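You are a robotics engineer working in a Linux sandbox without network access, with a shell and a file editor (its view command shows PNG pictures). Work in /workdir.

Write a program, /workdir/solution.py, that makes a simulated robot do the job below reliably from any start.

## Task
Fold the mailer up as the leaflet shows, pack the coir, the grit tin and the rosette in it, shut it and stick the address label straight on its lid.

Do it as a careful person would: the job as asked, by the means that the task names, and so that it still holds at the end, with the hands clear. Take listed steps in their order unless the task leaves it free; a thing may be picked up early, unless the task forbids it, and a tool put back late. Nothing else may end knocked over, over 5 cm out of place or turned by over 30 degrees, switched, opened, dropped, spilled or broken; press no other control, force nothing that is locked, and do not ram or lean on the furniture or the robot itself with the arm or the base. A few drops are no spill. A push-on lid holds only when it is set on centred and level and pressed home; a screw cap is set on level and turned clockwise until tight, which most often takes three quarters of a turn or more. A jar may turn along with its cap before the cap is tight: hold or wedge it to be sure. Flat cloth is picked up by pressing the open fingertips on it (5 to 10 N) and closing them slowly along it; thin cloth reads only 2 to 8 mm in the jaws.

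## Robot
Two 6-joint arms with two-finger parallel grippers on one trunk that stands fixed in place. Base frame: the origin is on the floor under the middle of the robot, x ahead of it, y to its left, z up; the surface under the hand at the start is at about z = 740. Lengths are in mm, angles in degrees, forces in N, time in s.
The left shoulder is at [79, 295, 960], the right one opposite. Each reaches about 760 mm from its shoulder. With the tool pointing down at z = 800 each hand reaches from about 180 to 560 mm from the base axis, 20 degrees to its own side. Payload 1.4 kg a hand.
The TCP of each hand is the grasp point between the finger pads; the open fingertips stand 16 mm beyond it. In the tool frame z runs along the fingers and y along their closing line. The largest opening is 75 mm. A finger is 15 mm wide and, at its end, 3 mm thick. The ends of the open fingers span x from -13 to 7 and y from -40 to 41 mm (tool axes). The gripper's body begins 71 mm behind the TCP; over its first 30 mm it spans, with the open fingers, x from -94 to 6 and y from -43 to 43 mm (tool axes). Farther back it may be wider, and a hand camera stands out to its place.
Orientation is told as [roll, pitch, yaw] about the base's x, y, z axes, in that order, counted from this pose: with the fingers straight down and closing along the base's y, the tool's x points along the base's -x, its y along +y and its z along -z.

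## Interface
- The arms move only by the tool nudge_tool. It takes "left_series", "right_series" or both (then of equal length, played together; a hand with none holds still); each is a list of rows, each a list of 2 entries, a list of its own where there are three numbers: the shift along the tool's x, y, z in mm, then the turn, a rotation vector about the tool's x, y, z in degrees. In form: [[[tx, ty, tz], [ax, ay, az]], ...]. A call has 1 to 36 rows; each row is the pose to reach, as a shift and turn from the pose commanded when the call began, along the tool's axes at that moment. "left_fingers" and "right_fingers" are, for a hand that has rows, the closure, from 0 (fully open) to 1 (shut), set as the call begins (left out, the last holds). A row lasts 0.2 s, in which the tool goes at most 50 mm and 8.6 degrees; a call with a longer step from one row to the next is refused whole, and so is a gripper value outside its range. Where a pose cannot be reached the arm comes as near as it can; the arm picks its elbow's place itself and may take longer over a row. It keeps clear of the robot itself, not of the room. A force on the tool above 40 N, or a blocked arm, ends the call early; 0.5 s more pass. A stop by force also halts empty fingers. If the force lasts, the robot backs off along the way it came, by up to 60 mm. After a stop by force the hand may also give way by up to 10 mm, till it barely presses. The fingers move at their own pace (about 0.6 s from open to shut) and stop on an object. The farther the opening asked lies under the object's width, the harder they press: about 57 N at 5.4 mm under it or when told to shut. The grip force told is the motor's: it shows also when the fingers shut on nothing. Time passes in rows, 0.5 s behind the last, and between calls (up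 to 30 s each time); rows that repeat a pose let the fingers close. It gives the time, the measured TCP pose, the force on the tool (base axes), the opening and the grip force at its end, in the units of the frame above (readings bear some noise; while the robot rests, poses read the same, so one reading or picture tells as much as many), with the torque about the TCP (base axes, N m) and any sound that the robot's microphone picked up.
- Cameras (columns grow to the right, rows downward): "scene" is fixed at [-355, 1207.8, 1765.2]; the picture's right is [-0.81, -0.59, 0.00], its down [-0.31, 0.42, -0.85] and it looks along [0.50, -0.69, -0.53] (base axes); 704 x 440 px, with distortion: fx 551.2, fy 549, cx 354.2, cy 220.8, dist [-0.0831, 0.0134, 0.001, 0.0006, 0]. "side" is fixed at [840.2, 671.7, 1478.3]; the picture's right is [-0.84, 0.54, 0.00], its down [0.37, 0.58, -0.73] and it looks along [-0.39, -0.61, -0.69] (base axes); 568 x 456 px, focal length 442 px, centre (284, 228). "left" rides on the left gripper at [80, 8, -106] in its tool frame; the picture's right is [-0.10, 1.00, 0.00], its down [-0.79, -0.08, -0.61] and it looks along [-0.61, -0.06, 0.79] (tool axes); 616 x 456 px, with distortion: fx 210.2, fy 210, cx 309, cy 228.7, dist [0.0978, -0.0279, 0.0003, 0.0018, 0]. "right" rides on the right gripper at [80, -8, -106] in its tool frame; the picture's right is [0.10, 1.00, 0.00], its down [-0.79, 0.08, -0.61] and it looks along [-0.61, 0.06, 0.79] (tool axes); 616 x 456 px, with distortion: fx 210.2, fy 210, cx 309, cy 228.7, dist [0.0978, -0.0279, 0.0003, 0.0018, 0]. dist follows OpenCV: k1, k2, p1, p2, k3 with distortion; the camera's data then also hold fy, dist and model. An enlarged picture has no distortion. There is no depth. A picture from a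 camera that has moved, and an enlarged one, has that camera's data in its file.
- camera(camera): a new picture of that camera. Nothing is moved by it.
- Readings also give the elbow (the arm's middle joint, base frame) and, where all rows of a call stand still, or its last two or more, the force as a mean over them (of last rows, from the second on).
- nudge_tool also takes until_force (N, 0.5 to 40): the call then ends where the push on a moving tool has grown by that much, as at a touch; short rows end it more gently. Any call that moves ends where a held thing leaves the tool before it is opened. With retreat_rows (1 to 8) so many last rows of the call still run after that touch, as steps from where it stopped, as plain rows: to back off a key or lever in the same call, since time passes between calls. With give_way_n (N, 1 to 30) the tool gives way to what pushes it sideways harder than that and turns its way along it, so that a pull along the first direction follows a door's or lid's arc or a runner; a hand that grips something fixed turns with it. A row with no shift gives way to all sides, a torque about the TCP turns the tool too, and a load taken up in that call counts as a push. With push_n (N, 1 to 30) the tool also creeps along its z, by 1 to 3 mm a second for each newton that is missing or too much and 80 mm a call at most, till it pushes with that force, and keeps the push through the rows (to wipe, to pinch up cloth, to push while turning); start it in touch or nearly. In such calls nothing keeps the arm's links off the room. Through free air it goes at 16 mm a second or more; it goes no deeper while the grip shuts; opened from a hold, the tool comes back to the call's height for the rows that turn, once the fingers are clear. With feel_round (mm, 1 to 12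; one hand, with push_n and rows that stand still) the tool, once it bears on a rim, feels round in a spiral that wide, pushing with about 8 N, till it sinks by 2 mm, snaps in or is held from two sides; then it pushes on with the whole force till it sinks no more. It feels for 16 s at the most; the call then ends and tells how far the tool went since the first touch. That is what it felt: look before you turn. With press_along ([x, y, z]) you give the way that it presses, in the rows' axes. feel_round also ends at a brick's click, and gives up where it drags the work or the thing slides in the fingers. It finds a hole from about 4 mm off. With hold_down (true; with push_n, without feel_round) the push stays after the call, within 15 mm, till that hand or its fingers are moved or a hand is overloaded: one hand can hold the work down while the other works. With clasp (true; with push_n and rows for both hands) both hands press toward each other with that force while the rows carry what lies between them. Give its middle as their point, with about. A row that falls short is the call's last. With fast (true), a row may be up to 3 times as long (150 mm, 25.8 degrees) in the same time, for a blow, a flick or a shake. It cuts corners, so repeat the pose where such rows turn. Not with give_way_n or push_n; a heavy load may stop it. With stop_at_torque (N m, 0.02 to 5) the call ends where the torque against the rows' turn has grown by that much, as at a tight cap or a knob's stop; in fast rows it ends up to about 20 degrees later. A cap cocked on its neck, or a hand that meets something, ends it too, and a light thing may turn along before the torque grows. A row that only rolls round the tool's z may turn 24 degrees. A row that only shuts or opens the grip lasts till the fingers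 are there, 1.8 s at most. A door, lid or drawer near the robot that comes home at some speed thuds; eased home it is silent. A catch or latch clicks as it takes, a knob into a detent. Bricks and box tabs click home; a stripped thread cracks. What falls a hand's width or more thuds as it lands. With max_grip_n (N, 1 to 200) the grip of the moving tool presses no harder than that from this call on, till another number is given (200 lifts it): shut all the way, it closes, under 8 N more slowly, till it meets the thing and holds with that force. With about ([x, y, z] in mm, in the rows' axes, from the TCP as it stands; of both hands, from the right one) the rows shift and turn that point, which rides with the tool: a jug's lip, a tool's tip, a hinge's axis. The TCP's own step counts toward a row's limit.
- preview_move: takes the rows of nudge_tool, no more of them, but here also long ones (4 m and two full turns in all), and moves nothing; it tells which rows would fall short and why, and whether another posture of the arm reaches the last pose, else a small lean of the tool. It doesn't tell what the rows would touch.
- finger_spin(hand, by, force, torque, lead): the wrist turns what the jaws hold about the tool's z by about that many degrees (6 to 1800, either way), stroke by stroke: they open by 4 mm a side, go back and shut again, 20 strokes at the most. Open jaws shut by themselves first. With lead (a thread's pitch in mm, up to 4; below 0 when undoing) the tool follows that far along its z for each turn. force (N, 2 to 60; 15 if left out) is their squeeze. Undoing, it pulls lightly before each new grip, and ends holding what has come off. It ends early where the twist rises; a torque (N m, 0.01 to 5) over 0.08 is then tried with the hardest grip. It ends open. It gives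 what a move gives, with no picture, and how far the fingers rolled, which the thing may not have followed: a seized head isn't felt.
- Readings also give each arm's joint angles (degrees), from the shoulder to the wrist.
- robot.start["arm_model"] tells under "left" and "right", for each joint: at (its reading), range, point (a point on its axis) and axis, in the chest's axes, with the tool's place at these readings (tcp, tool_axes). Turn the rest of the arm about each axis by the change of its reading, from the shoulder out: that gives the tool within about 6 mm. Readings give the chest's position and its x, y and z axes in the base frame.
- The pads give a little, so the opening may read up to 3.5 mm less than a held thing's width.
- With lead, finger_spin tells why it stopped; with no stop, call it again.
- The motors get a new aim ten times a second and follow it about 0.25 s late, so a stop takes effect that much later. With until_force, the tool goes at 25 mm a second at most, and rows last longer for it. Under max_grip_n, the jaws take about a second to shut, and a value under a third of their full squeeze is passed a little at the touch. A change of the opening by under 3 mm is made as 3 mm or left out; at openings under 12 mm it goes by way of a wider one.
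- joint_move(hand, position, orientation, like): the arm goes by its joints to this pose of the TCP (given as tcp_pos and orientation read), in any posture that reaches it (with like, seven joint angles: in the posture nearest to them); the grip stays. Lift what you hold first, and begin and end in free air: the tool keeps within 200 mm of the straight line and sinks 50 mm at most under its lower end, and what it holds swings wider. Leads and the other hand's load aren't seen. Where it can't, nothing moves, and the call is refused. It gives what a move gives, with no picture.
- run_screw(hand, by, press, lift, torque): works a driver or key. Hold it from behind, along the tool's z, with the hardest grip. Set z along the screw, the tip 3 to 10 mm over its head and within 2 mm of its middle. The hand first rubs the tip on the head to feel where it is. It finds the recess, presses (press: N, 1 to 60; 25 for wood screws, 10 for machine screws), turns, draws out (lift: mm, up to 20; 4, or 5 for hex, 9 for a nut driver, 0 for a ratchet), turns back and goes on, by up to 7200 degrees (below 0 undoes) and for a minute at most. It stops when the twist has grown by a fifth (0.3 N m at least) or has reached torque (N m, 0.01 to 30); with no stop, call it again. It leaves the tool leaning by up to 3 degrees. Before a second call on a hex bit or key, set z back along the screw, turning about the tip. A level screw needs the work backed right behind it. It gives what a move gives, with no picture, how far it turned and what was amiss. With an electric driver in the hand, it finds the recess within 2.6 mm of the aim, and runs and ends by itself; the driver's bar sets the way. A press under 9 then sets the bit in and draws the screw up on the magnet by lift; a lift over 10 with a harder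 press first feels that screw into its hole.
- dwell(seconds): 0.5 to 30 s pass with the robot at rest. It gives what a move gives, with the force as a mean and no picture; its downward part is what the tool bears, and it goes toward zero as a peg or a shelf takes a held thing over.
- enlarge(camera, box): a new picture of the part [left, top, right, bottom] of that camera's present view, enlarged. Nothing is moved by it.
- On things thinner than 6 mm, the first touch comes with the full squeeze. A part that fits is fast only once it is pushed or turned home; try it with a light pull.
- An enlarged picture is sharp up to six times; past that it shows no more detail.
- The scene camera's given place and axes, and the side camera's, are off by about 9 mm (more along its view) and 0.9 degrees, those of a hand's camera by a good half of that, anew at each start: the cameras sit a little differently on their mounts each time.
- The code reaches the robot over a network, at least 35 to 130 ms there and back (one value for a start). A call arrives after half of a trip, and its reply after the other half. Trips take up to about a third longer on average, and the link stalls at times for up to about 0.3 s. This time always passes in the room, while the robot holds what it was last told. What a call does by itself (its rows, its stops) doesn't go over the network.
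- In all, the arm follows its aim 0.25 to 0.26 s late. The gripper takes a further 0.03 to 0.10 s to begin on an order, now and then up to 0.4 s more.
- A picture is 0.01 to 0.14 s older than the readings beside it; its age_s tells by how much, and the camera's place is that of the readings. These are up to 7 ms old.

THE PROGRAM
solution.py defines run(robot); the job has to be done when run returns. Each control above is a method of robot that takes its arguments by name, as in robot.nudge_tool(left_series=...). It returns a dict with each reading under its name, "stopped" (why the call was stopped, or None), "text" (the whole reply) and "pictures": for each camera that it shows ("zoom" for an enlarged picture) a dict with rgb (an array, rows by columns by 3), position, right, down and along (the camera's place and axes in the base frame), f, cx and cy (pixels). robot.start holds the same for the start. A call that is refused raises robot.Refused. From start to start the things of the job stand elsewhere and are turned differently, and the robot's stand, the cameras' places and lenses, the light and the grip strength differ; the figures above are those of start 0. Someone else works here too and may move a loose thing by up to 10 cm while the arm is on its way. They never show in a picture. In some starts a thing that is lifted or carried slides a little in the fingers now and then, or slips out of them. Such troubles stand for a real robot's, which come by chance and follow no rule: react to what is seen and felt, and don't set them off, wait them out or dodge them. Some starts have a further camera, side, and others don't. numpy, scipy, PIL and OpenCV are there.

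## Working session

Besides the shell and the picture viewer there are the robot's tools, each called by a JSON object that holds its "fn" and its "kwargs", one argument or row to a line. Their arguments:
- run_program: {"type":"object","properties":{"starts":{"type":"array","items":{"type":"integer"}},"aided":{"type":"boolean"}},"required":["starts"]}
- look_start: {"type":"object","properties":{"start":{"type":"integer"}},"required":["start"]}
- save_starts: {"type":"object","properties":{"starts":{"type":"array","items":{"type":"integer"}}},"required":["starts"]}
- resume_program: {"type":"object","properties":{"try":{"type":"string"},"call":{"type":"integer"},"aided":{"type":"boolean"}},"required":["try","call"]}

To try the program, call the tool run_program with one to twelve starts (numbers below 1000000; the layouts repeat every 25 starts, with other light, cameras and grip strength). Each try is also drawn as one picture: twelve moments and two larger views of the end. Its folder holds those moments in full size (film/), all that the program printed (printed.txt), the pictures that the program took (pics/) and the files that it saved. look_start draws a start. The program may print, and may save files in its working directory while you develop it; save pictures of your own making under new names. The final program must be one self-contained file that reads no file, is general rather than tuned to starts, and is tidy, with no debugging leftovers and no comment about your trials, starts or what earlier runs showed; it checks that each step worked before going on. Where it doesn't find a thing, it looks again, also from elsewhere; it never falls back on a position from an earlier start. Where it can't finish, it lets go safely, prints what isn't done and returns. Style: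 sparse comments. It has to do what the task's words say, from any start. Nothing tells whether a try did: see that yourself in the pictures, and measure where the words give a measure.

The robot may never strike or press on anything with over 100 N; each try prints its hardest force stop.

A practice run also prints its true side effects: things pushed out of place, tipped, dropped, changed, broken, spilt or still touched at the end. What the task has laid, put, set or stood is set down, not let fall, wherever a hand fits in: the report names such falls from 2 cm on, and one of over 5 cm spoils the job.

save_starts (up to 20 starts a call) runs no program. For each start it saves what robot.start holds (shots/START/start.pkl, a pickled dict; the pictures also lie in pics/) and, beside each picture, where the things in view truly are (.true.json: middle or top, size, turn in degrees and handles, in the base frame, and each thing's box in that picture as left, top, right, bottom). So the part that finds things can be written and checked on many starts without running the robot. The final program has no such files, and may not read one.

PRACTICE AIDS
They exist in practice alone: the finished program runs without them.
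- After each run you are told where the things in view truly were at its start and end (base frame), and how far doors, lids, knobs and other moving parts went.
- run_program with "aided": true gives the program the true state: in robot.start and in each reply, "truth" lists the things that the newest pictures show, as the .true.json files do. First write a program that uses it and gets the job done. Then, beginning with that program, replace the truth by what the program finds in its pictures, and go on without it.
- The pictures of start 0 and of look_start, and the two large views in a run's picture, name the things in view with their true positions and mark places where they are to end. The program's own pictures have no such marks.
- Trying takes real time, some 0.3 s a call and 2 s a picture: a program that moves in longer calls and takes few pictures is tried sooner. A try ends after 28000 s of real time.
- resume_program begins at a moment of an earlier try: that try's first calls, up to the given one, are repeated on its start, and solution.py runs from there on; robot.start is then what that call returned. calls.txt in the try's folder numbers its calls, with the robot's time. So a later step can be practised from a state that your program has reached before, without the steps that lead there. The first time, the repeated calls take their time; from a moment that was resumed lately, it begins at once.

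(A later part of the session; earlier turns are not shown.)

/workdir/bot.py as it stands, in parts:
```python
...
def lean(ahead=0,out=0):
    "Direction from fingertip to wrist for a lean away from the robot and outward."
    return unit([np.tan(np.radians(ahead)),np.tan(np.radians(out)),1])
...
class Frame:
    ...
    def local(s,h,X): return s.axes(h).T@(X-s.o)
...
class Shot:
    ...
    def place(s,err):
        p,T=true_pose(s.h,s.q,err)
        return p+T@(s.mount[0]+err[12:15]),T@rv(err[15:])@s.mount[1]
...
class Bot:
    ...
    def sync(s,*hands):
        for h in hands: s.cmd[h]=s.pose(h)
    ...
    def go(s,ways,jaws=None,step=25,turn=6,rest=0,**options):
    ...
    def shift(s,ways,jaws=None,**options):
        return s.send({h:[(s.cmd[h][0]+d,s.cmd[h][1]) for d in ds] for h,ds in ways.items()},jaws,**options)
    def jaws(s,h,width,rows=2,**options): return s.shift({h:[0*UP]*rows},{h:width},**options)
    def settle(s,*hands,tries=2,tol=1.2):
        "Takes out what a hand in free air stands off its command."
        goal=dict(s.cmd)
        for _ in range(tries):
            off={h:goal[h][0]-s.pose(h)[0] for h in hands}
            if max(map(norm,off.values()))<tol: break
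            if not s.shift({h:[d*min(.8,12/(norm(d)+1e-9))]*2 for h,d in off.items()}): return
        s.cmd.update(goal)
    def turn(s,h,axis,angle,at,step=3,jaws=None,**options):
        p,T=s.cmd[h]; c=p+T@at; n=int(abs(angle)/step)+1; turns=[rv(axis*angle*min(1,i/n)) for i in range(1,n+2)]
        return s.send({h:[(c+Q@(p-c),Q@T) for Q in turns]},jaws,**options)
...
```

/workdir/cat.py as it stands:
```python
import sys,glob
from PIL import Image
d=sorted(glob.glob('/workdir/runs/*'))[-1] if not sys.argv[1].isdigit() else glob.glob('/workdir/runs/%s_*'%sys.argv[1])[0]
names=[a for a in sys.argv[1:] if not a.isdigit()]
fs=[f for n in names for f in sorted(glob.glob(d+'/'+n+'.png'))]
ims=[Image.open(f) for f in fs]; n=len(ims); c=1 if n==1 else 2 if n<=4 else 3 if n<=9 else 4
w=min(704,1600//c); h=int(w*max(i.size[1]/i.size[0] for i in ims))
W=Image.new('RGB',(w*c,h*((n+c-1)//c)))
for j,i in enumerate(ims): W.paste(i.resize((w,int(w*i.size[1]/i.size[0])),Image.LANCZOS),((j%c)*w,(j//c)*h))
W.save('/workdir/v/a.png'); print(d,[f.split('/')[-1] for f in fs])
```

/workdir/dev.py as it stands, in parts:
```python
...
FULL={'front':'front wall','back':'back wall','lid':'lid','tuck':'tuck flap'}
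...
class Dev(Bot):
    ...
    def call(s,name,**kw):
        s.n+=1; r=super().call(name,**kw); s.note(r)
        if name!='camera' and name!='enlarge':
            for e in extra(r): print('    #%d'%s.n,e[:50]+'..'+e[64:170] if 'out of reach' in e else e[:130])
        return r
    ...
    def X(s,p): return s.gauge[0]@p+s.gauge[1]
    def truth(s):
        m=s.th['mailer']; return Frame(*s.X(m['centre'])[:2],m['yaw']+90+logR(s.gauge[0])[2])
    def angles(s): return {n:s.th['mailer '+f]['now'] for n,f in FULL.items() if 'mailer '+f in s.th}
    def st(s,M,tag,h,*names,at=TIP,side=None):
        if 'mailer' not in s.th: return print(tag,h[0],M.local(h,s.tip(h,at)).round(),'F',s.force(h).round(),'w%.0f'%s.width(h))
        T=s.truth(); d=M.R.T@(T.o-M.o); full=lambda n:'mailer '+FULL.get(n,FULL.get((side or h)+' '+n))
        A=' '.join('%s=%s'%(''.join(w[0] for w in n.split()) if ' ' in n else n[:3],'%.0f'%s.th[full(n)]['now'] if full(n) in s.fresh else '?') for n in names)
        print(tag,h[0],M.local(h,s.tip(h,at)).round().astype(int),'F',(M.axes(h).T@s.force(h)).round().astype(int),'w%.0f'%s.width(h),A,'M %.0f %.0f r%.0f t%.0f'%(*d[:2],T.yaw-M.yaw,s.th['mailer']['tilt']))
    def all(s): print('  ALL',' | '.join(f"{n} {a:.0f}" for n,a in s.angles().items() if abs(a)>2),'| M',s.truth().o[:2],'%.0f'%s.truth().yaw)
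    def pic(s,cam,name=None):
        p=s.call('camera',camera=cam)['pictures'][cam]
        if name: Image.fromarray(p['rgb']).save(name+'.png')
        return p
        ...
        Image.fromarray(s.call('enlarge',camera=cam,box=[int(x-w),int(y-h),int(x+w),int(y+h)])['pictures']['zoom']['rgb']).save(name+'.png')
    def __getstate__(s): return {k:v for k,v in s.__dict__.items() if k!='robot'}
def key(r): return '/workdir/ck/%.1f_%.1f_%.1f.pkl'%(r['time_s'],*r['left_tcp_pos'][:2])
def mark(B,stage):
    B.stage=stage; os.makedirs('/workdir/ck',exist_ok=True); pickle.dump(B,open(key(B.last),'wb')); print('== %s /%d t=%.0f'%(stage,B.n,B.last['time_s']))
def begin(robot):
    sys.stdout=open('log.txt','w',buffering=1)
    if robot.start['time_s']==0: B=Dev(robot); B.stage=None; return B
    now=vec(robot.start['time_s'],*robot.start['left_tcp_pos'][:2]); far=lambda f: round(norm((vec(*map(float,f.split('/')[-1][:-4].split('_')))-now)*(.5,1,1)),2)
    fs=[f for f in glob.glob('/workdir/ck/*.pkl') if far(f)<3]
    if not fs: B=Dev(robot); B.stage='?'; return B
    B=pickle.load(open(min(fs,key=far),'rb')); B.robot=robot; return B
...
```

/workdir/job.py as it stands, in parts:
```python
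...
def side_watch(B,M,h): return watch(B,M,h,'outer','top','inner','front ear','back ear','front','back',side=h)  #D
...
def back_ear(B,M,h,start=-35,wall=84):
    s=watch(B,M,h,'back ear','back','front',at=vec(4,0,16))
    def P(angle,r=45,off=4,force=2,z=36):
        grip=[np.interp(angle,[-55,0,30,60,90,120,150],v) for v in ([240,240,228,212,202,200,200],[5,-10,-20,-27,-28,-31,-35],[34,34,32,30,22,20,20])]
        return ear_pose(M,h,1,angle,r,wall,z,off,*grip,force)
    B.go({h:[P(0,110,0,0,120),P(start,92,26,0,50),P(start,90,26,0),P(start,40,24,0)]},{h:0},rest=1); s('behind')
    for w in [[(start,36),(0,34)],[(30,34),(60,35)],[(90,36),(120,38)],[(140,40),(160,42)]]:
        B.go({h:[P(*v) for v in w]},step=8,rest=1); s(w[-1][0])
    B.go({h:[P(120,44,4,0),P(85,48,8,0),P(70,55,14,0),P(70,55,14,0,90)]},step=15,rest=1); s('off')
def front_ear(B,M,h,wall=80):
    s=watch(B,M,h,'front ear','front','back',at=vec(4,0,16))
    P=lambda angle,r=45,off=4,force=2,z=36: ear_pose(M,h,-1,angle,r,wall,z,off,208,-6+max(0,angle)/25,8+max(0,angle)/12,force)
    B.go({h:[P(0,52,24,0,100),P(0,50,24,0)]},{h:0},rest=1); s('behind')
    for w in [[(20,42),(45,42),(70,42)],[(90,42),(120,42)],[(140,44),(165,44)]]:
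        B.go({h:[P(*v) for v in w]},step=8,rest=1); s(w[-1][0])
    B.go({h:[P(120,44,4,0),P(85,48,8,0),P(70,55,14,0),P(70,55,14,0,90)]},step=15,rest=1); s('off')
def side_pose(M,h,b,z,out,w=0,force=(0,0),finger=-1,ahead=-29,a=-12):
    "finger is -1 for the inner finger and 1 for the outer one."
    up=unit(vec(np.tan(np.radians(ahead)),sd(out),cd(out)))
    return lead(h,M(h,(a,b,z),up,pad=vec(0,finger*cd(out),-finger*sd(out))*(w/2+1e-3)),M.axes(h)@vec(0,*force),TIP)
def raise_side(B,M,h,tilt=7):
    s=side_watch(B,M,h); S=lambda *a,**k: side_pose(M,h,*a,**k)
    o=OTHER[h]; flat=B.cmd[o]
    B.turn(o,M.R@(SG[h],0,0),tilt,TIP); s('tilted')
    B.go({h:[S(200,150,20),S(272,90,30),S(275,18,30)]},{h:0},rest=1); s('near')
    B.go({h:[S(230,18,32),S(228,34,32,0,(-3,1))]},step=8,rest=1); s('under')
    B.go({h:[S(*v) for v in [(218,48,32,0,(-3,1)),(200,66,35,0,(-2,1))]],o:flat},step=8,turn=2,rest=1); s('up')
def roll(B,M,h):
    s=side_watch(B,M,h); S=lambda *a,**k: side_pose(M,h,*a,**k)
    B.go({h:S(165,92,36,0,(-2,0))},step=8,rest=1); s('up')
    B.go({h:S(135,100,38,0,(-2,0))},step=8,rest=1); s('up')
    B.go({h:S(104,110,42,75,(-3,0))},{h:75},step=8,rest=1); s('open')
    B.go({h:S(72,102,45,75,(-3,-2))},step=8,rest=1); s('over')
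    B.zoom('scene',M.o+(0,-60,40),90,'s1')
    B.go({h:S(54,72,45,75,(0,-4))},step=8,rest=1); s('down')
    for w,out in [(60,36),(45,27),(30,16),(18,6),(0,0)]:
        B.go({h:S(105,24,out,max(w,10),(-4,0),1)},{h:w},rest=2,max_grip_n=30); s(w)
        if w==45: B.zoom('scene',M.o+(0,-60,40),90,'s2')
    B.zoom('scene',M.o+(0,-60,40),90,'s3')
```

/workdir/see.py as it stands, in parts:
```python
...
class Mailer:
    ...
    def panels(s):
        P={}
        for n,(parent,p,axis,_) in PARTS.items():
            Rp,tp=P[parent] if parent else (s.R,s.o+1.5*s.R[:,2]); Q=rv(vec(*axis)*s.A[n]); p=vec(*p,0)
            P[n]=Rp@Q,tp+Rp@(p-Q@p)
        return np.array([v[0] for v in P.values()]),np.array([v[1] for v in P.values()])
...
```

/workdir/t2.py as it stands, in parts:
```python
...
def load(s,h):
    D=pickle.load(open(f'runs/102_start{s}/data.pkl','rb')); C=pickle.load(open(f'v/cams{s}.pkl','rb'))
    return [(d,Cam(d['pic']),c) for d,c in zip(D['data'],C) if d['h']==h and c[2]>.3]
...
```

```bash
cd /workdir; ./lg; python3 cat.py 's?'
```

```text
tilted r [-15 200 150] F [ 4 -4  1] w0 out=? top=? inn=6 fe=? be=? fro=89 bac=90 M 2 -1 r1 t6
near r [-16 276  18] F [0 0 4] w0 out=? top=0 inn=6 fe=? be=? fro=89 bac=90 M 2 -1 r1 t6
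under r [-14 225  37] F [ 0  5 -5] w0 out=2 top=8 inn=18 fe=? be=? fro=89 bac=90 M 4 8 r1 t4
up r [-15 198  67] F [ 3  1 -6] w0 out=17 top=21 inn=27 fe=83 be=? fro=? bac=90 M 3 2 r2 t0
== x /171 t=358
up r [-18 167  90] F [-1  3 -5] w0 out=27 top=41 inn=27 fe=83 be=82 fro=? bac=89 M 1 -1 r0 t0
up r [-17 133 102] F [-2  5  5] w0 out=50 top=43 inn=25 fe=84 be=86 fro=? bac=? M 0 -1 r0 t0
open r [-16 128  90] F [-1  0  4] w74 out=72 top=35 inn=20 fe=87 be=88 fro=? bac=? M 0 -1 r0 t0
over r [-17  96  79] F [-1  2  5] w74 out=87 top=37 inn=21 fe=89 be=89 fro=? bac=? M 0 -1 r0 t0
down r [-16  81  49] F [-2  7 11] w75 out=90 top=19 inn=76 fe=91 be=90 fro=61 bac=? M -0 1 r0 t0
    #178 stopped in row 4 (right hand): the held thing left the tool; the commanded pose is now the measured one
60 r [-12  69  55] F [-2  7  2] w60 out=90 top=13 inn=89 fe=90 be=90 fro=? bac=? M 3 14 r-2 t1
45 r [-8 59 56] F [-6 13 17] w50 out=90 top=8 inn=98 fe=90 be=90 fro=? bac=? M 7 27 r-2 t2
30 r [-6 55 54] F [-8 14 26] w46 out=90 top=7 inn=99 fe=90 be=90 fro=? bac=92 M 9 35 r-1 t2
    #182 stops so far: 1, the hardest at 46 N
    #182 stopped in row 3 (right hand): the force on the tool passed its limit at 46 N (the readings are from after the stop); the commande
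18 r [-2 53 61] F [-7  7 22] w45 out=90 top=7 inn=99 fe=90 be=90 fro=? bac=? M 9 35 r-1 t2
    #183 stops so far: 2, the hardest at 52 N
    #183 stopped in row 5 (right hand): the force on the tool passed its limit at 52 N (the readings are from after the stop); the commande
0 r [ 3 45 63] F [-2  2 14] w48 out=90 top=8 inn=98 fe=91 be=91 fro=? bac=? M 10 40 r1 t2
  ALL front 61 | back 92 | left front ear 111 | left back ear 103 | left wing 5 | left inner 13 | right front ear 91 | right back ear 91 | right outer 90 | right top 9 | right inner 96 | M [388.3 117.1] -3
== x /185 t=374
185 374.9 s camera
/workdir/runs/105_start15 ['s1.png', 's2.png', 's3.png', 's4.png']
```

View /workdir/v/a.png

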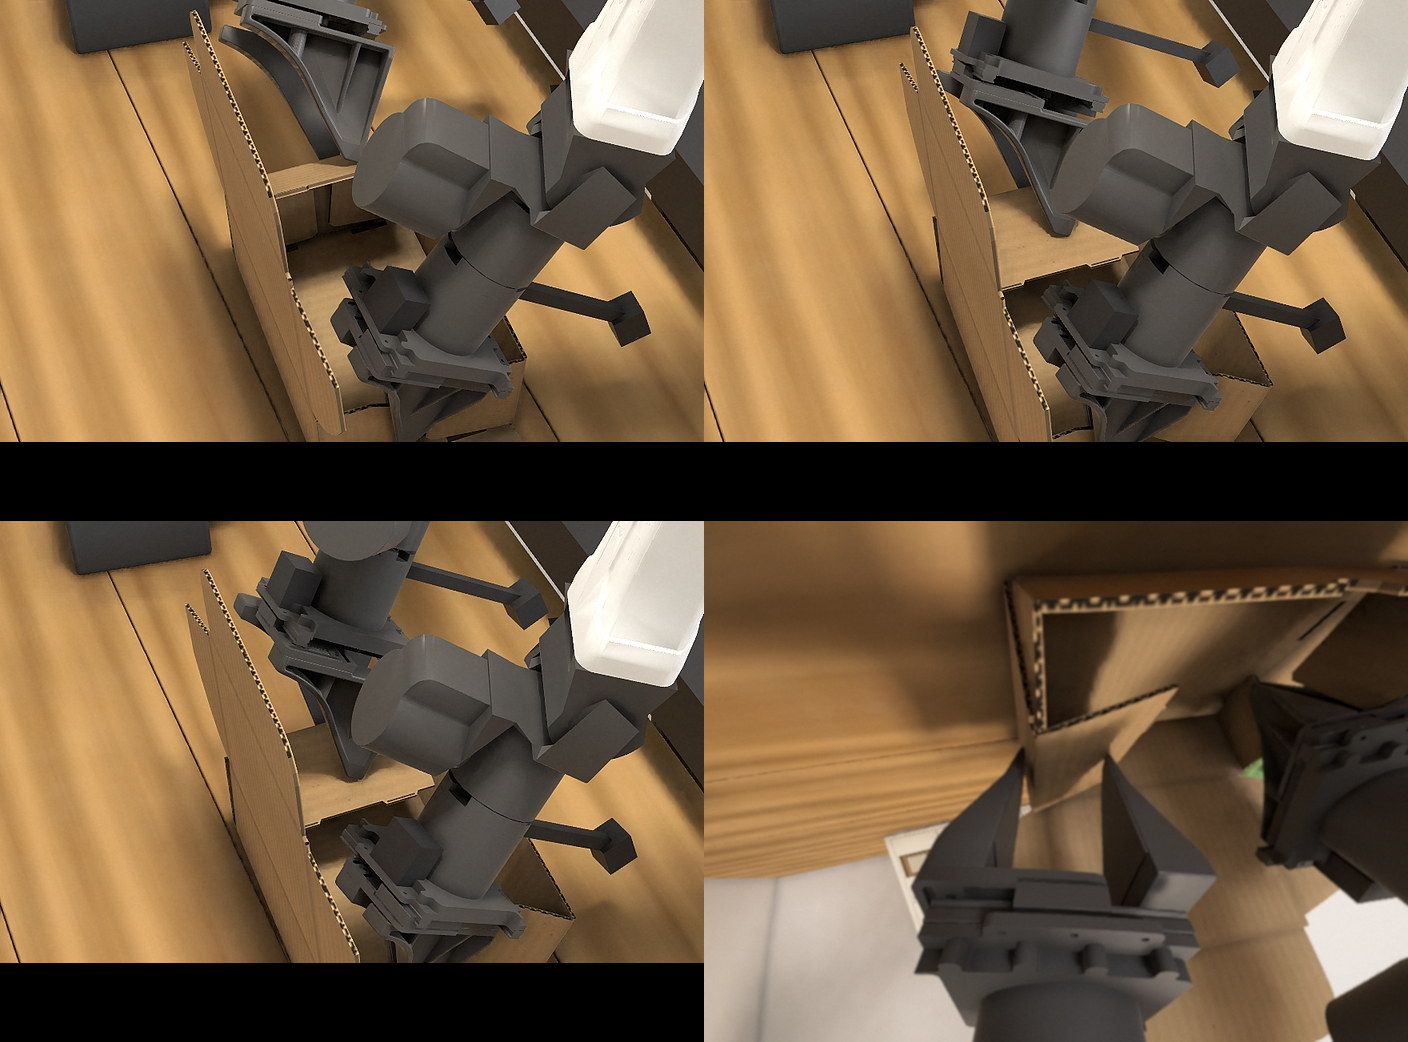

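```bash
cd /workdir; cat >> job.py <<'E'
def hold_ears(B,M,h,a=2):
    s=side_watch(B,M,h); S=lambda b,z,a=a: side_pose(M,h,b,z,0,ahead=-34,a=a)
    B.go({h:[S(170,100,-10),S(106,90,-8),S(106,40),S(106,13)]},{h:46},rest=1); B.settle(h); s('over')
    B.go({h:S(100,13)},{h:20},rest=1); B.settle(h); B.jaws(h,0); s('shut')
E
cat > solution.py <<'E'
import sys; sys.path.insert(0,'/workdir')
from dev import *
from job import *
def run(robot):
    B=begin(robot); B.n=140
    B.err,d,w=pickle.load(open('/workdir/v/err15.pkl','rb')); Q=rv(w); c=vec(368,19,740); B.gauge=Q,c+d-Q@c; B.sync(L,R)
    B.pic('scene'); M=B.truth(); B.all(); s=side_watch(B,M,R); s('L',L); s('R')
    hold_ears(B,M,L); B.jaws(R,30); B.shift({R:[UP*z for z in (20,40,60,80,100,100)]}); B.sync(R); s('free')
    back_ear(B,M,R,-30,89); M=B.truth(); front_ear(B,M,R,89); B.all(); M=B.truth()
    B.go({R:[M(R,(-40,140,150),lean(-15,15),-130),side_pose(M,R,200,150,20)]})
    raise_side(B,M,R); mark(B,'x'); M=B.truth(); roll(B,M,R); B.all(); B.pic(R,'s4')
    mark(B,'x')
E
```

```text
(no output)
```

{"fn": "resume_program", "kwargs": {
  "try": "101_start15",
  "call": 140,
  "aided": true
}}

```text
start 15: the program ran to its end; ended at 373 s after 39 calls; force stops 2, the hardest at 55 N; side effects: parcel right front ear is still touched; parcel left front ear is still touched; parcel left back ear is still touched; parcel right dust is still touched; picture: runs/106_start15/film.png
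truly, at the start (base frame, mm): mailer middle [368.0, 19.0, 741.0], turned -91.0 degrees; coir middle [482.0, 425.0, 760.0], turned -83.0 degrees; mailer inside top [372.0, 19.0, 743.0], turned -91.0 degrees; grit tin middle [398.0, 415.0, 760.0], turned -83.0 degrees; rosette middle [315.0, 407.0, 766.0], turned -83.0 degrees; address label middle [375.0, -320.0, 815.0], turned -100.0 degrees; mailer right front ear middle [269.0, -109.0, 741.0], turned to -0.0 degrees (shut 90.0, open 0.0); mailer front wall middle [269.0, 20.0, 741.0], turned to 0.0 degrees (shut 90.0, open 0.0); mailer right outer wall middle [366.0, -119.0, 741.0], turned to 0.0 degrees (shut 90.0, open 0.0); mailer right wall top middle [365.0, -157.0, 741.0], turned to 0.0 degrees (shut 90.0, open 0.0); mailer right inner wall middle [365.0, -194.0, 741.0], turned to 0.0 degrees (shut 90.0, open 0.0); mailer left front ear middle [272.0, 149.0, 741.0], turned to -0.0 degrees (shut 90.0, open 0.0); mailer right back ear middle [463.0, -111.0, 741.0], turned to 0.0 degrees (shut 90.0, open 0.0); mailer back wall middle [466.0, 18.0, 741.0], turned to -0.0 degrees (shut 90.0, open 0.0); mailer left outer wall middle [369.0, 157.0, 741.0], turned to 0.0 degrees (shut 90.0, open 0.0); goods board middle [398.0, 415.0, 744.0], turned -83.0 degrees
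truly, at the end (base frame, mm): mailer middle [392.0, 71.0, 742.0], turned -87.0 degrees; coir middle [482.0, 425.0, 760.0], turned -83.0 degrees; mailer inside top [396.0, 71.0, 744.0], turned -87.0 degrees; grit tin middle [398.0, 415.0, 760.0], turned -83.0 degrees; rosette middle [315.0, 407.0, 766.0], turned -83.0 degrees; address label middle [375.0, -320.0, 815.0], turned -100.0 degrees; mailer right front ear middle [362.0, -25.0, 775.0], turned to 102.2 degrees (shut 90.0, open 0.0); mailer left front ear middle [352.0, 167.0, 776.0], turned to 92.4 degrees (shut 90.0, open 0.0); mailer left back ear middle [422.0, 171.0, 776.0], turned to 93.0 degrees (shut 90.0, open 0.0); mailer left outer wall middle [385.0, 208.0, 744.0], turned to 0.5 degrees (shut 90.0, open 0.0); mailer right back ear middle [434.0, -36.0, 774.0], turned to 72.7 degrees (shut 90.0, open 0.0); mailer right outer wall middle [400.0, -67.0, 742.0], turned to 0.5 degrees (shut 90.0, open 0.0); mailer left wall top middle [383.0, 246.0, 744.0], turned to 0.2 degrees (shut 90.0, open 0.0); mailer front wall middle [329.0, 67.0, 777.0], turned to 90.3 degrees (shut 90.0, open 0.0); mailer right wall top middle [402.0, -105.0, 742.0], turned to -1.0 degrees (shut 90.0, open 0.0); mailer left inner wall middle [381.0, 282.0, 753.0], turned to 13.2 degrees (shut 90.0, open 0.0)
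truly, parts that move: mailer right front ear turns from 90 (shut) to 0 (open) degrees: -0 at the start, -0 to 165.7 on the way, 102.2 at the end; mailer front wall turns from 90 (shut) to 0 (open) degrees: 0 at the start, 0 to 90.7 on the way, 90.3 at the end; mailer right outer wall turns from 90 (shut) to 0 (open) degrees: 0 at the start, 0 to 5 on the way, 0.5 at the end; mailer right wall top turns from 90 (shut) to 0 (open) degrees: 0 at the start, -1 to 13.5 on the way, -1 at the end; mailer right inner wall turns from 90 (shut) to 0 (open) degrees: 0 at the start, 0 to 46.4 on the way, 34.9 at the end; mailer left front ear turns from 90 (shut) to 0 (open) degrees: -0 at the start, -0 to 93.2 on the way, 92.4 at the end; mailer right back ear turns from 90 (shut) to 0 (open) degrees: 0 at the start, -27.1 to 141 on the way, 72.7 at the end; mailer back wall turns from 90 (shut) to 0 (open) degrees: -0 at the start, -0 to 91.4 on the way, 90.6 at the end
```

```bash
cd /workdir; ./lg; python3 cat.py 's?'
```

```text
  ALL front 91 | back 91 | left back ear 76 | left wing 5 | right back ear -27 | right inner 6 | M [380.2  56.2] -2
L l [ 88 199 145] F [-7 -2 -1] w0 out=1 top=0 inn=6 fe=1 be=-27 fro=91 bac=91 M 0 0 r0 t0
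R r [-73  77  33] F [ 1  3 28] w2 out=1 top=0 inn=6 fe=1 be=-27 fro=91 bac=91 M 0 0 r0 t0
over l [  3 105  14] F [0 0 2] w46 out=-0 top=0 inn=13 fe=83 be=76 fro=91 bac=91 M 0 0 r0 t0
shut l [  2 101  12] F [-2  1  1] w2 out=-0 top=0 inn=13 fe=90 be=91 fro=91 bac=91 M 0 0 r0 t0
free r [-92  90 117] F [ 0 -1 -4] w30 out=? top=? inn=? fe=1 be=? fro=91 bac=91 M -8 -5 r-4 t0
behind r [100 121  36] F [ 9 -2 -4] w0 be=-27 bac=91 fro=91 M -6 -4 r-4 t0
0 r [ 59 133  36] F [ 6 -1 -3] w0 be=-0 bac=? fro=? M -6 -4 r-4 t0
60 r [ 31 125  33] F [ 6  2 -4] w0 be=44 bac=? fro=? M -8 -3 r-5 t0
120 r [29 89 38] F [-3  7  2] w0 be=115 bac=91 fro=? M -1 2 r-2 t0
160 r [45 68 37] F [-4  7  3] w0 be=141 bac=91 fro=? M 5 5 r2 t0
off r [ 19 133  91] F [ 0 -1 -5] w0 be=73 bac=? fro=90 M 5 4 r2 t0
behind r [-92 151  40] F [0 0 3] w0 fe=1 fro=90 bac=? M -0 -1 r0 t0
70 r [-29 119  38] F [-3  3  1] w0 fe=69 fro=? bac=? M 1 -1 r0 t0
120 r [-33  86  39] F [-5  7  4] w0 fe=121 fro=90 bac=? M 1 -0 r0 t0
165 r [-51  61  36] F [ 6  0 -2] w0 fe=166 fro=90 bac=91 M -2 -1 r-1 t0
off r [-20 130  91] F [ 0 -1 -4] w0 fe=85 fro=90 bac=? M -0 -2 r0 t0
  ALL front 90 | back 91 | left front ear 91 | left back ear 91 | left wing 5 | left inner 13 | right front ear 85 | right back ear 73 | right wing 40 | right inner 6 | M [385.3  58.1] 0
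tilted r [-15 201 149] F [ 5 -3  1] w0 out=? top=? inn=6 fe=? be=? fro=90 bac=91 M -1 0 r-1 t5
    #162 stops so far: 1, the hardest at 54 N
    #162 stopped in row 9 (right hand): the force on the tool passed its limit at 54 N (the readings are from after the stop); the commande
near r [-23 266  30] F [-5  0 13] w0 out=? top=0 inn=6 fe=? be=? fro=90 bac=91 M -2 0 r-1 t5
    #163 stops so far: 2, the hardest at 55 N
    #163 stopped in row 4 (right hand): the force on the tool passed its limit at 55 N (the readings are from after the stop); the commande
under r [-21 269  24] F [-8  1 19] w0 out=? top=0 inn=6 fe=? be=? fro=90 bac=91 M -2 0 r-1 t6
    #164 stops so far: 2, the hardest at 55 N
up r [-14 201  63] F [ 3  3 -4] w0 out=5 top=14 inn=46 fe=? be=? fro=90 bac=91 M 1 8 r0 t1
== x /164 t=354
    #165 stops so far: 2, the hardest at 55 N
up r [-16 159  94] F [ 1  0 -4] w0 out=1 top=-1 inn=35 fe=85 be=73 fro=? bac=? M -0 -5 r0 t1
    #166 stops so far: 2, the hardest at 55 N
up r [-21 130 102] F [-3  3  2] w0 out=1 top=? inn=? fe=85 be=73 fro=90 bac=? M -0 -5 r0 t1
    #167 stops so far: 2, the hardest at 55 N
open r [-20 128  88] F [ 0 -1  4] w74 out=1 top=-1 inn=35 fe=85 be=73 fro=? bac=? M -0 -5 r0 t1
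    #168 stops so far: 2, the hardest at 55 N
over r [-23  95  76] F [-1  3  4] w74 out=1 top=? inn=? fe=85 be=73 fro=90 bac=? M -0 -6 r0 t1
    #171 stops so far: 2, the hardest at 55 N
down r [-24  85  37] F [-2  3  4] w74 out=1 top=-1 inn=? fe=87 be=73 fro=90 bac=? M -0 -6 r0 t1
    #172 stops so far: 2, the hardest at 55 N
60 r [-17  70  48] F [ 1  0 -4] w60 out=1 top=? inn=? fe=111 be=73 fro=90 bac=91 M 1 -6 r0 t1
    #173 stops so far: 2, the hardest at 55 N
45 r [-17  71  41] F [ 0  1 -3] w44 out=1 top=? inn=? fe=113 be=73 fro=90 bac=91 M 1 -6 r0 t1
    #175 stops so far: 2, the hardest at 55 N
30 r [-17  80  32] F [-3  5  0] w33 out=1 top=-1 inn=? fe=107 be=73 fro=90 bac=? M 3 -5 r1 t0
    #176 stops so far: 2, the hardest at 55 N
18 r [-16  84  29] F [-3  6  0] w32 out=0 top=-1 inn=? fe=100 be=73 fro=90 bac=? M 4 -4 r2 t0
    #177 stops so far: 2, the hardest at 55 N
0 r [-16  87  27] F [-5  7  1] w31 out=0 top=-1 inn=? fe=103 be=73 fro=90 bac=? M 4 -3 r2 t0
  ALL front 90 | back 91 | left front ear 92 | left back ear 93 | left wing 5 | left inner 13 | right front ear 102 | right back ear 73 | right wing 40 | right inner 35 | M [390.4  63. ] 2
== x /179 t=372
179 372.7 s camera
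/workdir/runs/106_start15 ['s1.png', 's2.png', 's3.png', 's4.png']
```

```bash
cd /workdir; sed -i "s/            for e in extra(r): print/            for e in [e for e in extra(r) if 'stops so far' not in e]: print/" dev.py; cat >> job.py <<'E'
def tow(B,h,M,T):
    "Slides the box, held by a wall, from M to T."
    p,A=B.cmd[h]; Q=T.R@M.R.T
    B.go({h:(T.o+Q@(p-M.o),Q@A)},step=15,turn=4,rest=2); B.st(T,'towed',h,'front','back')
E
cat > solution.py <<'E'
import sys; sys.path.insert(0,'/workdir')
from dev import *
from job import *
def run(robot):
    B=begin(robot); B.n=140
    B.err,d,w=pickle.load(open('/workdir/v/err15.pkl','rb')); Q=rv(w); c=vec(368,19,740); B.gauge=Q,c+d-Q@c; B.sync(L,R)
    B.pic('scene'); M=B.truth(); s=side_watch(B,M,R)
    hold_ears(B,M,L); B.jaws(R,30); B.shift({R:[UP*z for z in (20,40,60,80,100,100)]}); B.sync(R); s('free')
    tow(B,L,B.truth(),Frame(385,92,0)); M=B.truth()
    back_ear(B,M,R,-30,89); M=B.truth(); front_ear(B,M,R,89); B.all(); M=B.truth()
    B.go({R:[M(R,(-40,140,150),lean(-15,15),-130),side_pose(M,R,200,150,20)]}); mark(B,'x')
    raise_side(B,M,R); mark(B,'x'); M=B.truth(); roll(B,M,R); B.all(); B.pic(R,'s4')
    mark(B,'x')
E
```

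```text
(no output)
```

{"fn": "resume_program", "kwargs": {
  "try": "101_start15",
  "call": 140,
  "aided": true
}}

```text
start 15: the program ran to its end; ended at 373 s after 40 calls; force stops 0; side effects: parcel right front ear is still touched; parcel left front ear is still touched; parcel left back ear is still touched; picture: runs/107_start15/film.png
truly, at the start (base frame, mm): mailer middle [368.0, 19.0, 741.0], turned -91.0 degrees; coir middle [482.0, 425.0, 760.0], turned -83.0 degrees; mailer inside top [372.0, 19.0, 743.0], turned -91.0 degrees; grit tin middle [398.0, 415.0, 760.0], turned -83.0 degrees; rosette middle [315.0, 407.0, 766.0], turned -83.0 degrees; address label middle [375.0, -320.0, 815.0], turned -100.0 degrees; mailer right front ear middle [269.0, -109.0, 741.0], turned to -0.0 degrees (shut 90.0, open 0.0); mailer front wall middle [269.0, 20.0, 741.0], turned to 0.0 degrees (shut 90.0, open 0.0); mailer right outer wall middle [366.0, -119.0, 741.0], turned to 0.0 degrees (shut 90.0, open 0.0); mailer right wall top middle [365.0, -157.0, 741.0], turned to 0.0 degrees (shut 90.0, open 0.0); mailer right inner wall middle [365.0, -194.0, 741.0], turned to 0.0 degrees (shut 90.0, open 0.0); mailer left front ear middle [272.0, 149.0, 741.0], turned to -0.0 degrees (shut 90.0, open 0.0); mailer right back ear middle [463.0, -111.0, 741.0], turned to 0.0 degrees (shut 90.0, open 0.0); mailer back wall middle [466.0, 18.0, 741.0], turned to -0.0 degrees (shut 90.0, open 0.0); mailer left outer wall middle [369.0, 157.0, 741.0], turned to 0.0 degrees (shut 90.0, open 0.0); goods board middle [398.0, 415.0, 744.0], turned -83.0 degrees
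truly, at the end (base frame, mm): mailer middle [395.0, 111.0, 742.0], turned -86.0 degrees; coir middle [482.0, 425.0, 760.0], turned -83.0 degrees; mailer inside top [399.0, 112.0, 744.0], turned -86.0 degrees; grit tin middle [398.0, 415.0, 760.0], turned -83.0 degrees; rosette middle [315.0, 407.0, 766.0], turned -83.0 degrees; address label middle [375.0, -320.0, 815.0], turned -100.0 degrees; mailer right front ear middle [367.0, 10.0, 775.0], turned to 91.9 degrees (shut 90.0, open 0.0); mailer left front ear middle [352.0, 207.0, 776.0], turned to 91.6 degrees (shut 90.0, open 0.0); mailer left back ear middle [422.0, 213.0, 775.0], turned to 91.5 degrees (shut 90.0, open 0.0); mailer left outer wall middle [384.0, 249.0, 743.0], turned to 0.6 degrees (shut 90.0, open 0.0); mailer right back ear middle [438.0, 7.0, 774.0], turned to 75.5 degrees (shut 90.0, open 0.0); mailer right outer wall middle [405.0, -26.0, 742.0], turned to 0.4 degrees (shut 90.0, open 0.0); mailer left wall top middle [382.0, 287.0, 744.0], turned to 0.2 degrees (shut 90.0, open 0.0); mailer right wall top middle [408.0, -64.0, 744.0], turned to 29.3 degrees (shut 90.0, open 0.0); mailer front wall middle [331.0, 106.0, 777.0], turned to 90.1 degrees (shut 90.0, open 0.0); mailer right inner wall middle [410.0, -93.0, 766.0], turned to 8.8 degrees (shut 90.0, open 0.0)
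truly, parts that move: mailer right front ear turns from 90 (shut) to 0 (open) degrees: -0 at the start, -0 to 164.7 on the way, 91.9 at the end; mailer front wall turns from 90 (shut) to 0 (open) degrees: 0 at the start, 0 to 90.7 on the way, 90.1 at the end; mailer right outer wall turns from 90 (shut) to 0 (open) degrees: 0 at the start, 0 to 8.1 on the way, 0.4 at the end; mailer right wall top turns from 90 (shut) to 0 (open) degrees: 0 at the start, 0 to 66.4 on the way, 29.3 at the end; mailer right inner wall turns from 90 (shut) to 0 (open) degrees: 0 at the start, 0 to 26.4 on the way, 8.8 at the end; mailer left front ear turns from 90 (shut) to 0 (open) degrees: -0 at the start, -0 to 91.6 on the way, 91.6 at the end; mailer right back ear turns from 90 (shut) to 0 (open) degrees: 0 at the start, -27.1 to 148 on the way, 75.5 at the end; mailer back wall turns from 90 (shut) to 0 (open) degrees: -0 at the start, -0 to 91.4 on the way, 90.6 at the end
```

```bash
cd /workdir; ./lg | tail -n +4; python3 cat.py 's?'
```

```text
towed l [  4 105  12] F [ 4 -3  0] w2 fro=91 bac=91 M 4 0 r1 t0
behind r [101 123  35] F [11 -2 -3] w0 be=-27 bac=? fro=91 M 0 1 r0 t0
0 r [ 59 135  35] F [ 8 -2 -4] w0 be=13 bac=? fro=? M -1 1 r0 t0
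60 r [ 28 121  35] F [ 5  0 -4] w0 be=62 bac=? fro=? M -1 1 r-1 t0
120 r [27 83 41] F [-5  5  2] w0 be=118 bac=91 fro=? M 1 3 r0 t0
160 r [46 63 39] F [-3  4  3] w0 be=148 bac=91 fro=? M 4 4 r2 t0
off r [ 19 134  92] F [ 2 -2 -3] w0 be=76 bac=? fro=? M 4 5 r2 t0
behind r [-93 150  39] F [0 1 3] w0 fe=1 fro=90 bac=? M 0 0 r0 t0
70 r [-28 120  39] F [-6  4  1] w0 fe=62 fro=90 bac=? M 3 2 r1 t0
120 r [-29  83  39] F [-4  5  2] w0 fe=121 fro=90 bac=? M 2 2 r1 t0
165 r [-53  62  34] F [ 7  0 -3] w0 fe=165 fro=90 bac=? M -3 0 r-2 t0
off r [-21 130  89] F [ 1 -1 -4] w0 fe=85 fro=? bac=? M -3 0 r-2 t0
  ALL front 90 | back 91 | lid -2 | left front ear 89 | left back ear 88 | left wing 5 | left inner 13 | right front ear 85 | right back ear 76 | right inner 6 | M [389.9  97. ] 1
== x /161 t=347
tilted r [-15 202 150] F [ 5 -4  0] w0 out=? top=? inn=6 fe=? be=? fro=90 bac=91 M 2 1 r1 t5
near r [-16 276  18] F [ 0 -1  5] w0 out=? top=0 inn=6 fe=? be=? fro=90 bac=91 M 2 1 r1 t5
under r [-11 226  38] F [ 2  4 -4] w0 out=1 top=8 inn=18 fe=? be=? fro=90 bac=91 M 5 8 r2 t4
up r [-12 201  67] F [ 1  1 -7] w0 out=8 top=32 inn=26 fe=85 be=? fro=90 bac=? M 4 -0 r2 t1
== x /165 t=356
up r [-15 166  91] F [ 1  2 -4] w0 out=8 top=66 inn=24 fe=85 be=76 fro=? bac=? M 1 2 r1 t0
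up r [-17 133 104] F [-4  4  2] w0 out=? top=? inn=9 fe=85 be=76 fro=90 bac=? M 0 2 r1 t0
open r [-15 128  90] F [-1  0  4] w74 out=0 top=29 inn=9 fe=85 be=76 fro=? bac=? M 0 2 r1 t0
over r [-20  98  76] F [-3  3  4] w74 out=0 top=29 inn=? fe=85 be=76 fro=? bac=? M 0 2 r1 t0
down r [-20  87  38] F [-3  2  4] w74 out=0 top=29 inn=9 fe=85 be=76 fro=90 bac=? M 0 1 r1 t0
60 r [-16  71  49] F [ 0  0 -4] w60 out=0 top=29 inn=? fe=100 be=76 fro=90 bac=? M 0 1 r1 t0
45 r [-13  73  45] F [-4  4  2] w44 out=0 top=29 inn=? fe=102 be=76 fro=90 bac=? M 0 1 r1 t0
30 r [-13  77  37] F [-4  4  2] w30 out=0 top=29 inn=? fe=104 be=76 fro=90 bac=? M 0 1 r1 t0
18 r [-12  80  32] F [-3  4  2] w20 out=0 top=29 inn=? fe=105 be=76 fro=90 bac=? M 0 1 r1 t0
0 r [-11  91  31] F [-4  9  4] w2 out=0 top=29 inn=9 fe=92 be=76 fro=90 bac=? M 0 6 r0 t0
  ALL front 90 | back 91 | lid -2 | left front ear 92 | left back ear 92 | left wing 5 | left inner 13 | right front ear 92 | right back ear 76 | right top 29 | right inner 9 | M [394. 103.] 3
== x /180 t=373
180 373.4 s camera
/workdir/runs/107_start15 ['s1.png', 's2.png', 's3.png', 's4.png']
```

```bash
cd /workdir; mkdir -p keep; python3 - <<'E'
s=open('dev.py').read()
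s=s.replace('''    def __getstate__''','''    def model(s):
        T=s.truth(); m=s.th['mailer']; box=Mailer(T.o,T.R,s.angles())
        if m['tilt']:
            def off(v):
                b=Mailer(T.o+v[:3],T.R@rv(v[3:]),box.A); Q,t=b.panels(); out=[]
                for n,f in [('base',0),*FULL.items()]:
                    k='mailer '+f if f else 'mailer'
                    if k in s.fresh and n.split()[-1] in ('base','front','back','outer','inner','top'):
                        P=np.array(PARTS[n][3]); i=NAMES.index(n); out+=list(Q[i]@(*(P.min(0)+P.max(0))/2,0)+t[i]-s.X(s.th[k]['centre']))
                return np.r_[out,v*.05]
            v=least_squares(off,np.zeros(6)).x; box=Mailer(T.o+v[:3],T.R@rv(v[3:]),box.A)
        return box
    def keep(s,h,tag):
        shot=s.shot(h); pickle.dump((shot.h,shot.cam.rgb,*shot.place(s.err[h]),s.model(),[n for n,f in FULL.items() if 'mailer '+f in s.fresh]),open('/workdir/keep/%s_%s.pkl'%(os.getcwd().split('/')[-1][:3]+'%d'%s.last['time_s'],tag),'wb'))
    def __getstate__''')
open('dev.py','w').write(s)
s=open('job.py').read()
s=s.replace("[(140,40),(160,42)]]","[(140,40),(160,42)],[(174,44,4,5)]]").replace("[(140,44),(165,44)]]","[(140,44),(165,44)],[(174,44,4,5)]]")
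a=s.index('def raise_side'); b=s.index('def roll')
s=s[:a]+'''def raise_side(B,M,h,tilt=15):
    s=side_watch(B,M,h); S=lambda *a,**k: side_pose(M,h,*a,**k)
    o=OTHER[h]; flat=B.cmd[o]
    B.go({h:S(235,190,25)},{h:50}); B.turn(o,M.R@(SG[h],0,0),tilt,TIP); s('tilted'); B.keep(h,'tilted')
    Q,t=B.model().panels(); i=NAMES.index(h+' inner'); _,b,z=M.local(h,Q[i]@(0,246*SG[h],0)+t[i]); print(b,z)
    B.go({h:[S(b+25,z+60,45),S(b+22,z+8,52)]},rest=1); s('near')
    B.go({h:S(b-12,z-4,52)},step=10,rest=1); s('in')
    B.go({h:S(b-17,z+7,52)},{h:0},rest=3); s('shut')
    def G(outer,inner,r=54): return S(103+76*cd(outer)+(r-3)*cd(inner),76*sd(outer)+(r-3)*sd(inner),90-inner,force=(1.5*cd(inner),1.5*sd(inner)))
    B.go({h:G(38,52),o:flat},step=8,turn=2,rest=1); s('level')
    B.go({h:[G(60,68),G(80,84),G(93,97)]},step=10,rest=1); s('up')
    B.go({h:[G(70,80),G(55,66)]},step=15,rest=1); s('back')
    B.jaws(h,50); B.go({h:[G(55,66,100),S(255,140,38)]}); s('off'); B.keep(h,'raised')
'''+s[b:]
s=s.replace('''    B.go({h:S(165,92,36,0,(-2,0))},step=8,rest=1); s('up')
    B.go({h:S(135,100,38,0,(-2,0))},step=8,rest=1); s('up')
    B.go({h:S(104,110,42,75,(-3,0))},{h:75},step=8,rest=1); s('open')
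''','''    B.go({h:S(212,98,36)},{h:0},rest=1); s('behind')
    B.go({h:S(150,100,38,0,(-2,0))},step=8,rest=1); s('up')
    B.go({h:S(104,110,42,75,(-3,0))},{h:75},step=8,rest=1); s('open')
''')
open('job.py','w').write(s)
s=open('solution.py').read()
s=s.replace("front_ear(B,M,R,89); B.all();","B.keep(R,'be'); front_ear(B,M,R,89); B.keep(R,'fe'); B.all();")
open('solution.py','w').write(s)
E
```

```text
(no output)
```

{"fn": "resume_program", "kwargs": {
  "try": "101_start15",
  "call": 140,
  "aided": true
}}

```text
start 15: the program ran to its end; ended at 390 s after 52 calls; force stops 0; side effects: parcel left front ear is still touched; parcel left back ear is still touched; parcel right side is still touched; parcel right inner is still touched; picture: runs/108_start15/film.png
truly, at the start (base frame, mm): mailer middle [368.0, 19.0, 741.0], turned -91.0 degrees; coir middle [482.0, 425.0, 760.0], turned -83.0 degrees; mailer inside top [372.0, 19.0, 743.0], turned -91.0 degrees; grit tin middle [398.0, 415.0, 760.0], turned -83.0 degrees; rosette middle [315.0, 407.0, 766.0], turned -83.0 degrees; address label middle [375.0, -320.0, 815.0], turned -100.0 degrees; mailer right front ear middle [269.0, -109.0, 741.0], turned to -0.0 degrees (shut 90.0, open 0.0); mailer front wall middle [269.0, 20.0, 741.0], turned to 0.0 degrees (shut 90.0, open 0.0); mailer right outer wall middle [366.0, -119.0, 741.0], turned to 0.0 degrees (shut 90.0, open 0.0); mailer right wall top middle [365.0, -157.0, 741.0], turned to 0.0 degrees (shut 90.0, open 0.0); mailer right inner wall middle [365.0, -194.0, 741.0], turned to 0.0 degrees (shut 90.0, open 0.0); mailer left front ear middle [272.0, 149.0, 741.0], turned to -0.0 degrees (shut 90.0, open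 0.0); mailer right back ear middle [463.0, -111.0, 741.0], turned to 0.0 degrees (shut 90.0, open 0.0); mailer back wall middle [466.0, 18.0, 741.0], turned to -0.0 degrees (shut 90.0, open 0.0); mailer left outer wall middle [369.0, 157.0, 741.0], turned to 0.0 degrees (shut 90.0, open 0.0); goods board middle [398.0, 415.0, 744.0], turned -83.0 degrees
truly, at the end (base frame, mm): mailer middle [399.0, 116.0, 742.0], turned -83.0 degrees; coir middle [482.0, 425.0, 760.0], turned -83.0 degrees; mailer inside top [403.0, 117.0, 743.0], turned -83.0 degrees; grit tin middle [398.0, 415.0, 760.0], turned -83.0 degrees; rosette middle [315.0, 407.0, 766.0], turned -83.0 degrees; address label middle [375.0, -320.0, 815.0], turned -100.0 degrees; mailer right front ear middle [376.0, 13.0, 775.0], turned to 89.8 degrees (shut 90.0, open 0.0); mailer right inner wall middle [411.0, 20.0, 779.0], turned to 111.3 degrees (shut 90.0, open 0.0); mailer right outer wall middle [411.0, 14.0, 776.0], turned to 90.2 degrees (shut 90.0, open 0.0); mailer left front ear middle [352.0, 210.0, 776.0], turned to 92.1 degrees (shut 90.0, open 0.0); mailer right wall top middle [411.0, 17.0, 812.0], turned to 68.7 degrees (shut 90.0, open 0.0); mailer left back ear middle [426.0, 219.0, 779.0], turned to 92.1 degrees (shut 90.0, open 0.0); mailer left outer wall middle [383.0, 253.0, 742.0], turned to 0.5 degrees (shut 90.0, open 0.0); mailer right back ear middle [450.0, 22.0, 778.0], turned to 90.0 degrees (shut 90.0, open 0.0); mailer left wall top middle [378.0, 291.0, 743.0], turned to 0.2 degrees (shut 90.0, open 0.0); mailer front wall middle [335.0, 108.0, 776.0], turned to 89.2 degrees (shut 90.0, open 0.0)
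truly, parts that move: mailer right front ear turns from 90 (shut) to 0 (open) degrees: -0 at the start, -0 to 172 on the way, 89.8 at the end; mailer front wall turns from 90 (shut) to 0 (open) degrees: 0 at the start, 0 to 90.8 on the way, 89.2 at the end; mailer right outer wall turns from 90 (shut) to 0 (open) degrees: 0 at the start, -0.9 to 90.3 on the way, 90.2 at the end; mailer right wall top turns from 90 (shut) to 0 (open) degrees: 0 at the start, 0 to 80 on the way, 68.7 at the end; mailer right inner wall turns from 90 (shut) to 0 (open) degrees: 0 at the start, 0 to 111.3 on the way, 111.3 at the end; mailer left front ear turns from 90 (shut) to 0 (open) degrees: -0 at the start, -0 to 92.1 on the way, 92.1 at the end; mailer right back ear turns from 90 (shut) to 0 (open) degrees: 0 at the start, -27 to 161.3 on the way, 90 at the end; mailer back wall turns from 90 (shut) to 0 (open) degrees: -0 at the start, -0 to 91.4 on the way, 82.7 at the end
```

```bash
cd /workdir; ./lg | tail -n +8; python3 cat.py 's?'
```

```text
120 r [28 83 40] F [-5  4  2] w0 be=115 bac=90 fro=? M 1 3 r1 t0
160 r [46 64 38] F [-5  5  3] w0 be=140 bac=89 fro=? M 6 6 r3 t0
174 r [67 58 46] F [-7  4  4] w0 be=161 bac=89 fro=? M 9 8 r5 t0
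off r [ 19 132  89] F [-1 -1 -4] w0 be=83 bac=? fro=? M 9 9 r5 t0
behind r [-93 150  39] F [1 2 4] w0 fe=1 fro=90 bac=? M 0 0 r0 t0
70 r [-28 119  39] F [-6  5  1] w0 fe=61 fro=90 bac=? M 2 2 r1 t0
120 r [-30  85  37] F [-5  5  2] w0 fe=118 fro=90 bac=? M 1 3 r1 t0
165 r [-53  63  35] F [ 8 -1 -3] w0 fe=160 fro=90 bac=? M -4 0 r-2 t0
174 r [-67  60  35] F [ 8 -1 -2] w0 fe=172 fro=90 bac=? M -9 -2 r-5 t0
off r [-19 131  90] F [ 1 -1 -3] w0 fe=90 fro=? bac=? M -8 -2 r-4 t0
  ALL front 90 | back 89 | lid -2 | left front ear 88 | left back ear 87 | left wing 5 | left inner 13 | right front ear 90 | right back ear 65 | right inner 6 | M [389.9  95. ] 2
== x /165 t=351
tilted r [-10 235 190] F [ 0 -1 -3] w50 out=? top=0 inn=6 fe=? be=? fro=90 bac=89 M 2 5 r1 t13
232.71960281357974 87.44571392257012
near r [-14 256  96] F [ 0 -1  3] w50 out=0 top=0 inn=6 fe=? be=? fro=90 bac=89 M 2 5 r1 t13
in r [-16 220  86] F [0 2 4] w50 out=0 top=0 inn=6 fe=? be=? fro=90 bac=89 M 2 5 r1 t13
shut r [-15 214  98] F [ 0  1 -4] w2 out=-1 top=7 inn=17 fe=? be=? fro=90 bac=89 M 2 3 r1 t13
level r [-15 206  79] F [ 0  4 -7] w2 out=8 top=22 inn=23 fe=90 be=? fro=90 bac=89 M 3 -1 r1 t3
up r [-11  98 131] F [-3  8 -1] w2 out=84 top=14 inn=2 fe=90 be=? fro=89 bac=? M 4 4 r1 t1
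back r [-14 174 108] F [ 5 -3 -1] w2 out=45 top=19 inn=5 fe=90 be=? fro=89 bac=? M 3 2 r1 t1
off r [-14 259 138] F [-1  0  4] w50 out=? top=20 inn=6 fe=? be=? fro=89 bac=83 M 3 1 r1 t1
== x /177 t=371
behind r [-15 213  98] F [-5  2  2] w0 out=38 top=20 inn=6 fe=? be=? fro=89 bac=83 M 0 0 r0 t1
up r [-17 149 102] F [-4  4  3] w0 out=53 top=30 inn=9 fe=90 be=83 fro=? bac=? M 0 0 r0 t1
open r [-16 130  90] F [0 1 3] w75 out=71 top=41 inn=13 fe=90 be=86 fro=? bac=? M 0 0 r0 t1
over r [-17  97  78] F [-3  3  4] w75 out=85 top=47 inn=15 fe=90 be=89 fro=? bac=? M 0 0 r0 t1
down r [-17  84  43] F [-2  3  5] w75 out=88 top=80 inn=22 fe=90 be=90 fro=89 bac=? M 0 0 r0 t1
60 r [-12  76  48] F [ 1  3 -4] w58 out=90 top=80 inn=29 fe=90 be=95 fro=89 bac=? M 3 6 r2 t0
    #186 stopped in row 4 (right hand): the held thing left the tool; the commanded pose is now the measured one
45 r [-11  79  43] F [-3  7  3] w44 out=90 top=79 inn=50 fe=90 be=94 fro=89 bac=? M 3 7 r2 t0
    #188 stopped in row 4 (right hand): the held thing left the tool; the commanded pose is now the measured one
30 r [-7 82 36] F [-4  8  7] w29 out=90 top=78 inn=75 fe=90 be=92 fro=89 bac=? M 5 10 r3 t0
    #189 stopped in row 4 (right hand): the held thing left the tool; the commanded pose is now the measured one
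18 r [-6 87 32] F [-3  7  6] w18 out=89 top=77 inn=92 fe=90 be=90 fro=89 bac=? M 6 11 r3 t0
0 r [-6 88 30] F [-2  7  7] w9 out=90 top=69 inn=111 fe=90 be=90 fro=89 bac=? M 6 12 r3 t0
  ALL front 89 | back 83 | lid -3 | left front ear 92 | left back ear 92 | left wing 5 | left inner 13 | right front ear 90 | right back ear 90 | right outer 90 | right top 69 | right inner 111 | M [398.1 107.9] 6
== x /192 t=390
192 389.9 s camera
/workdir/runs/108_start15 ['s1.png', 's2.png', 's3.png', 's4.png']
```

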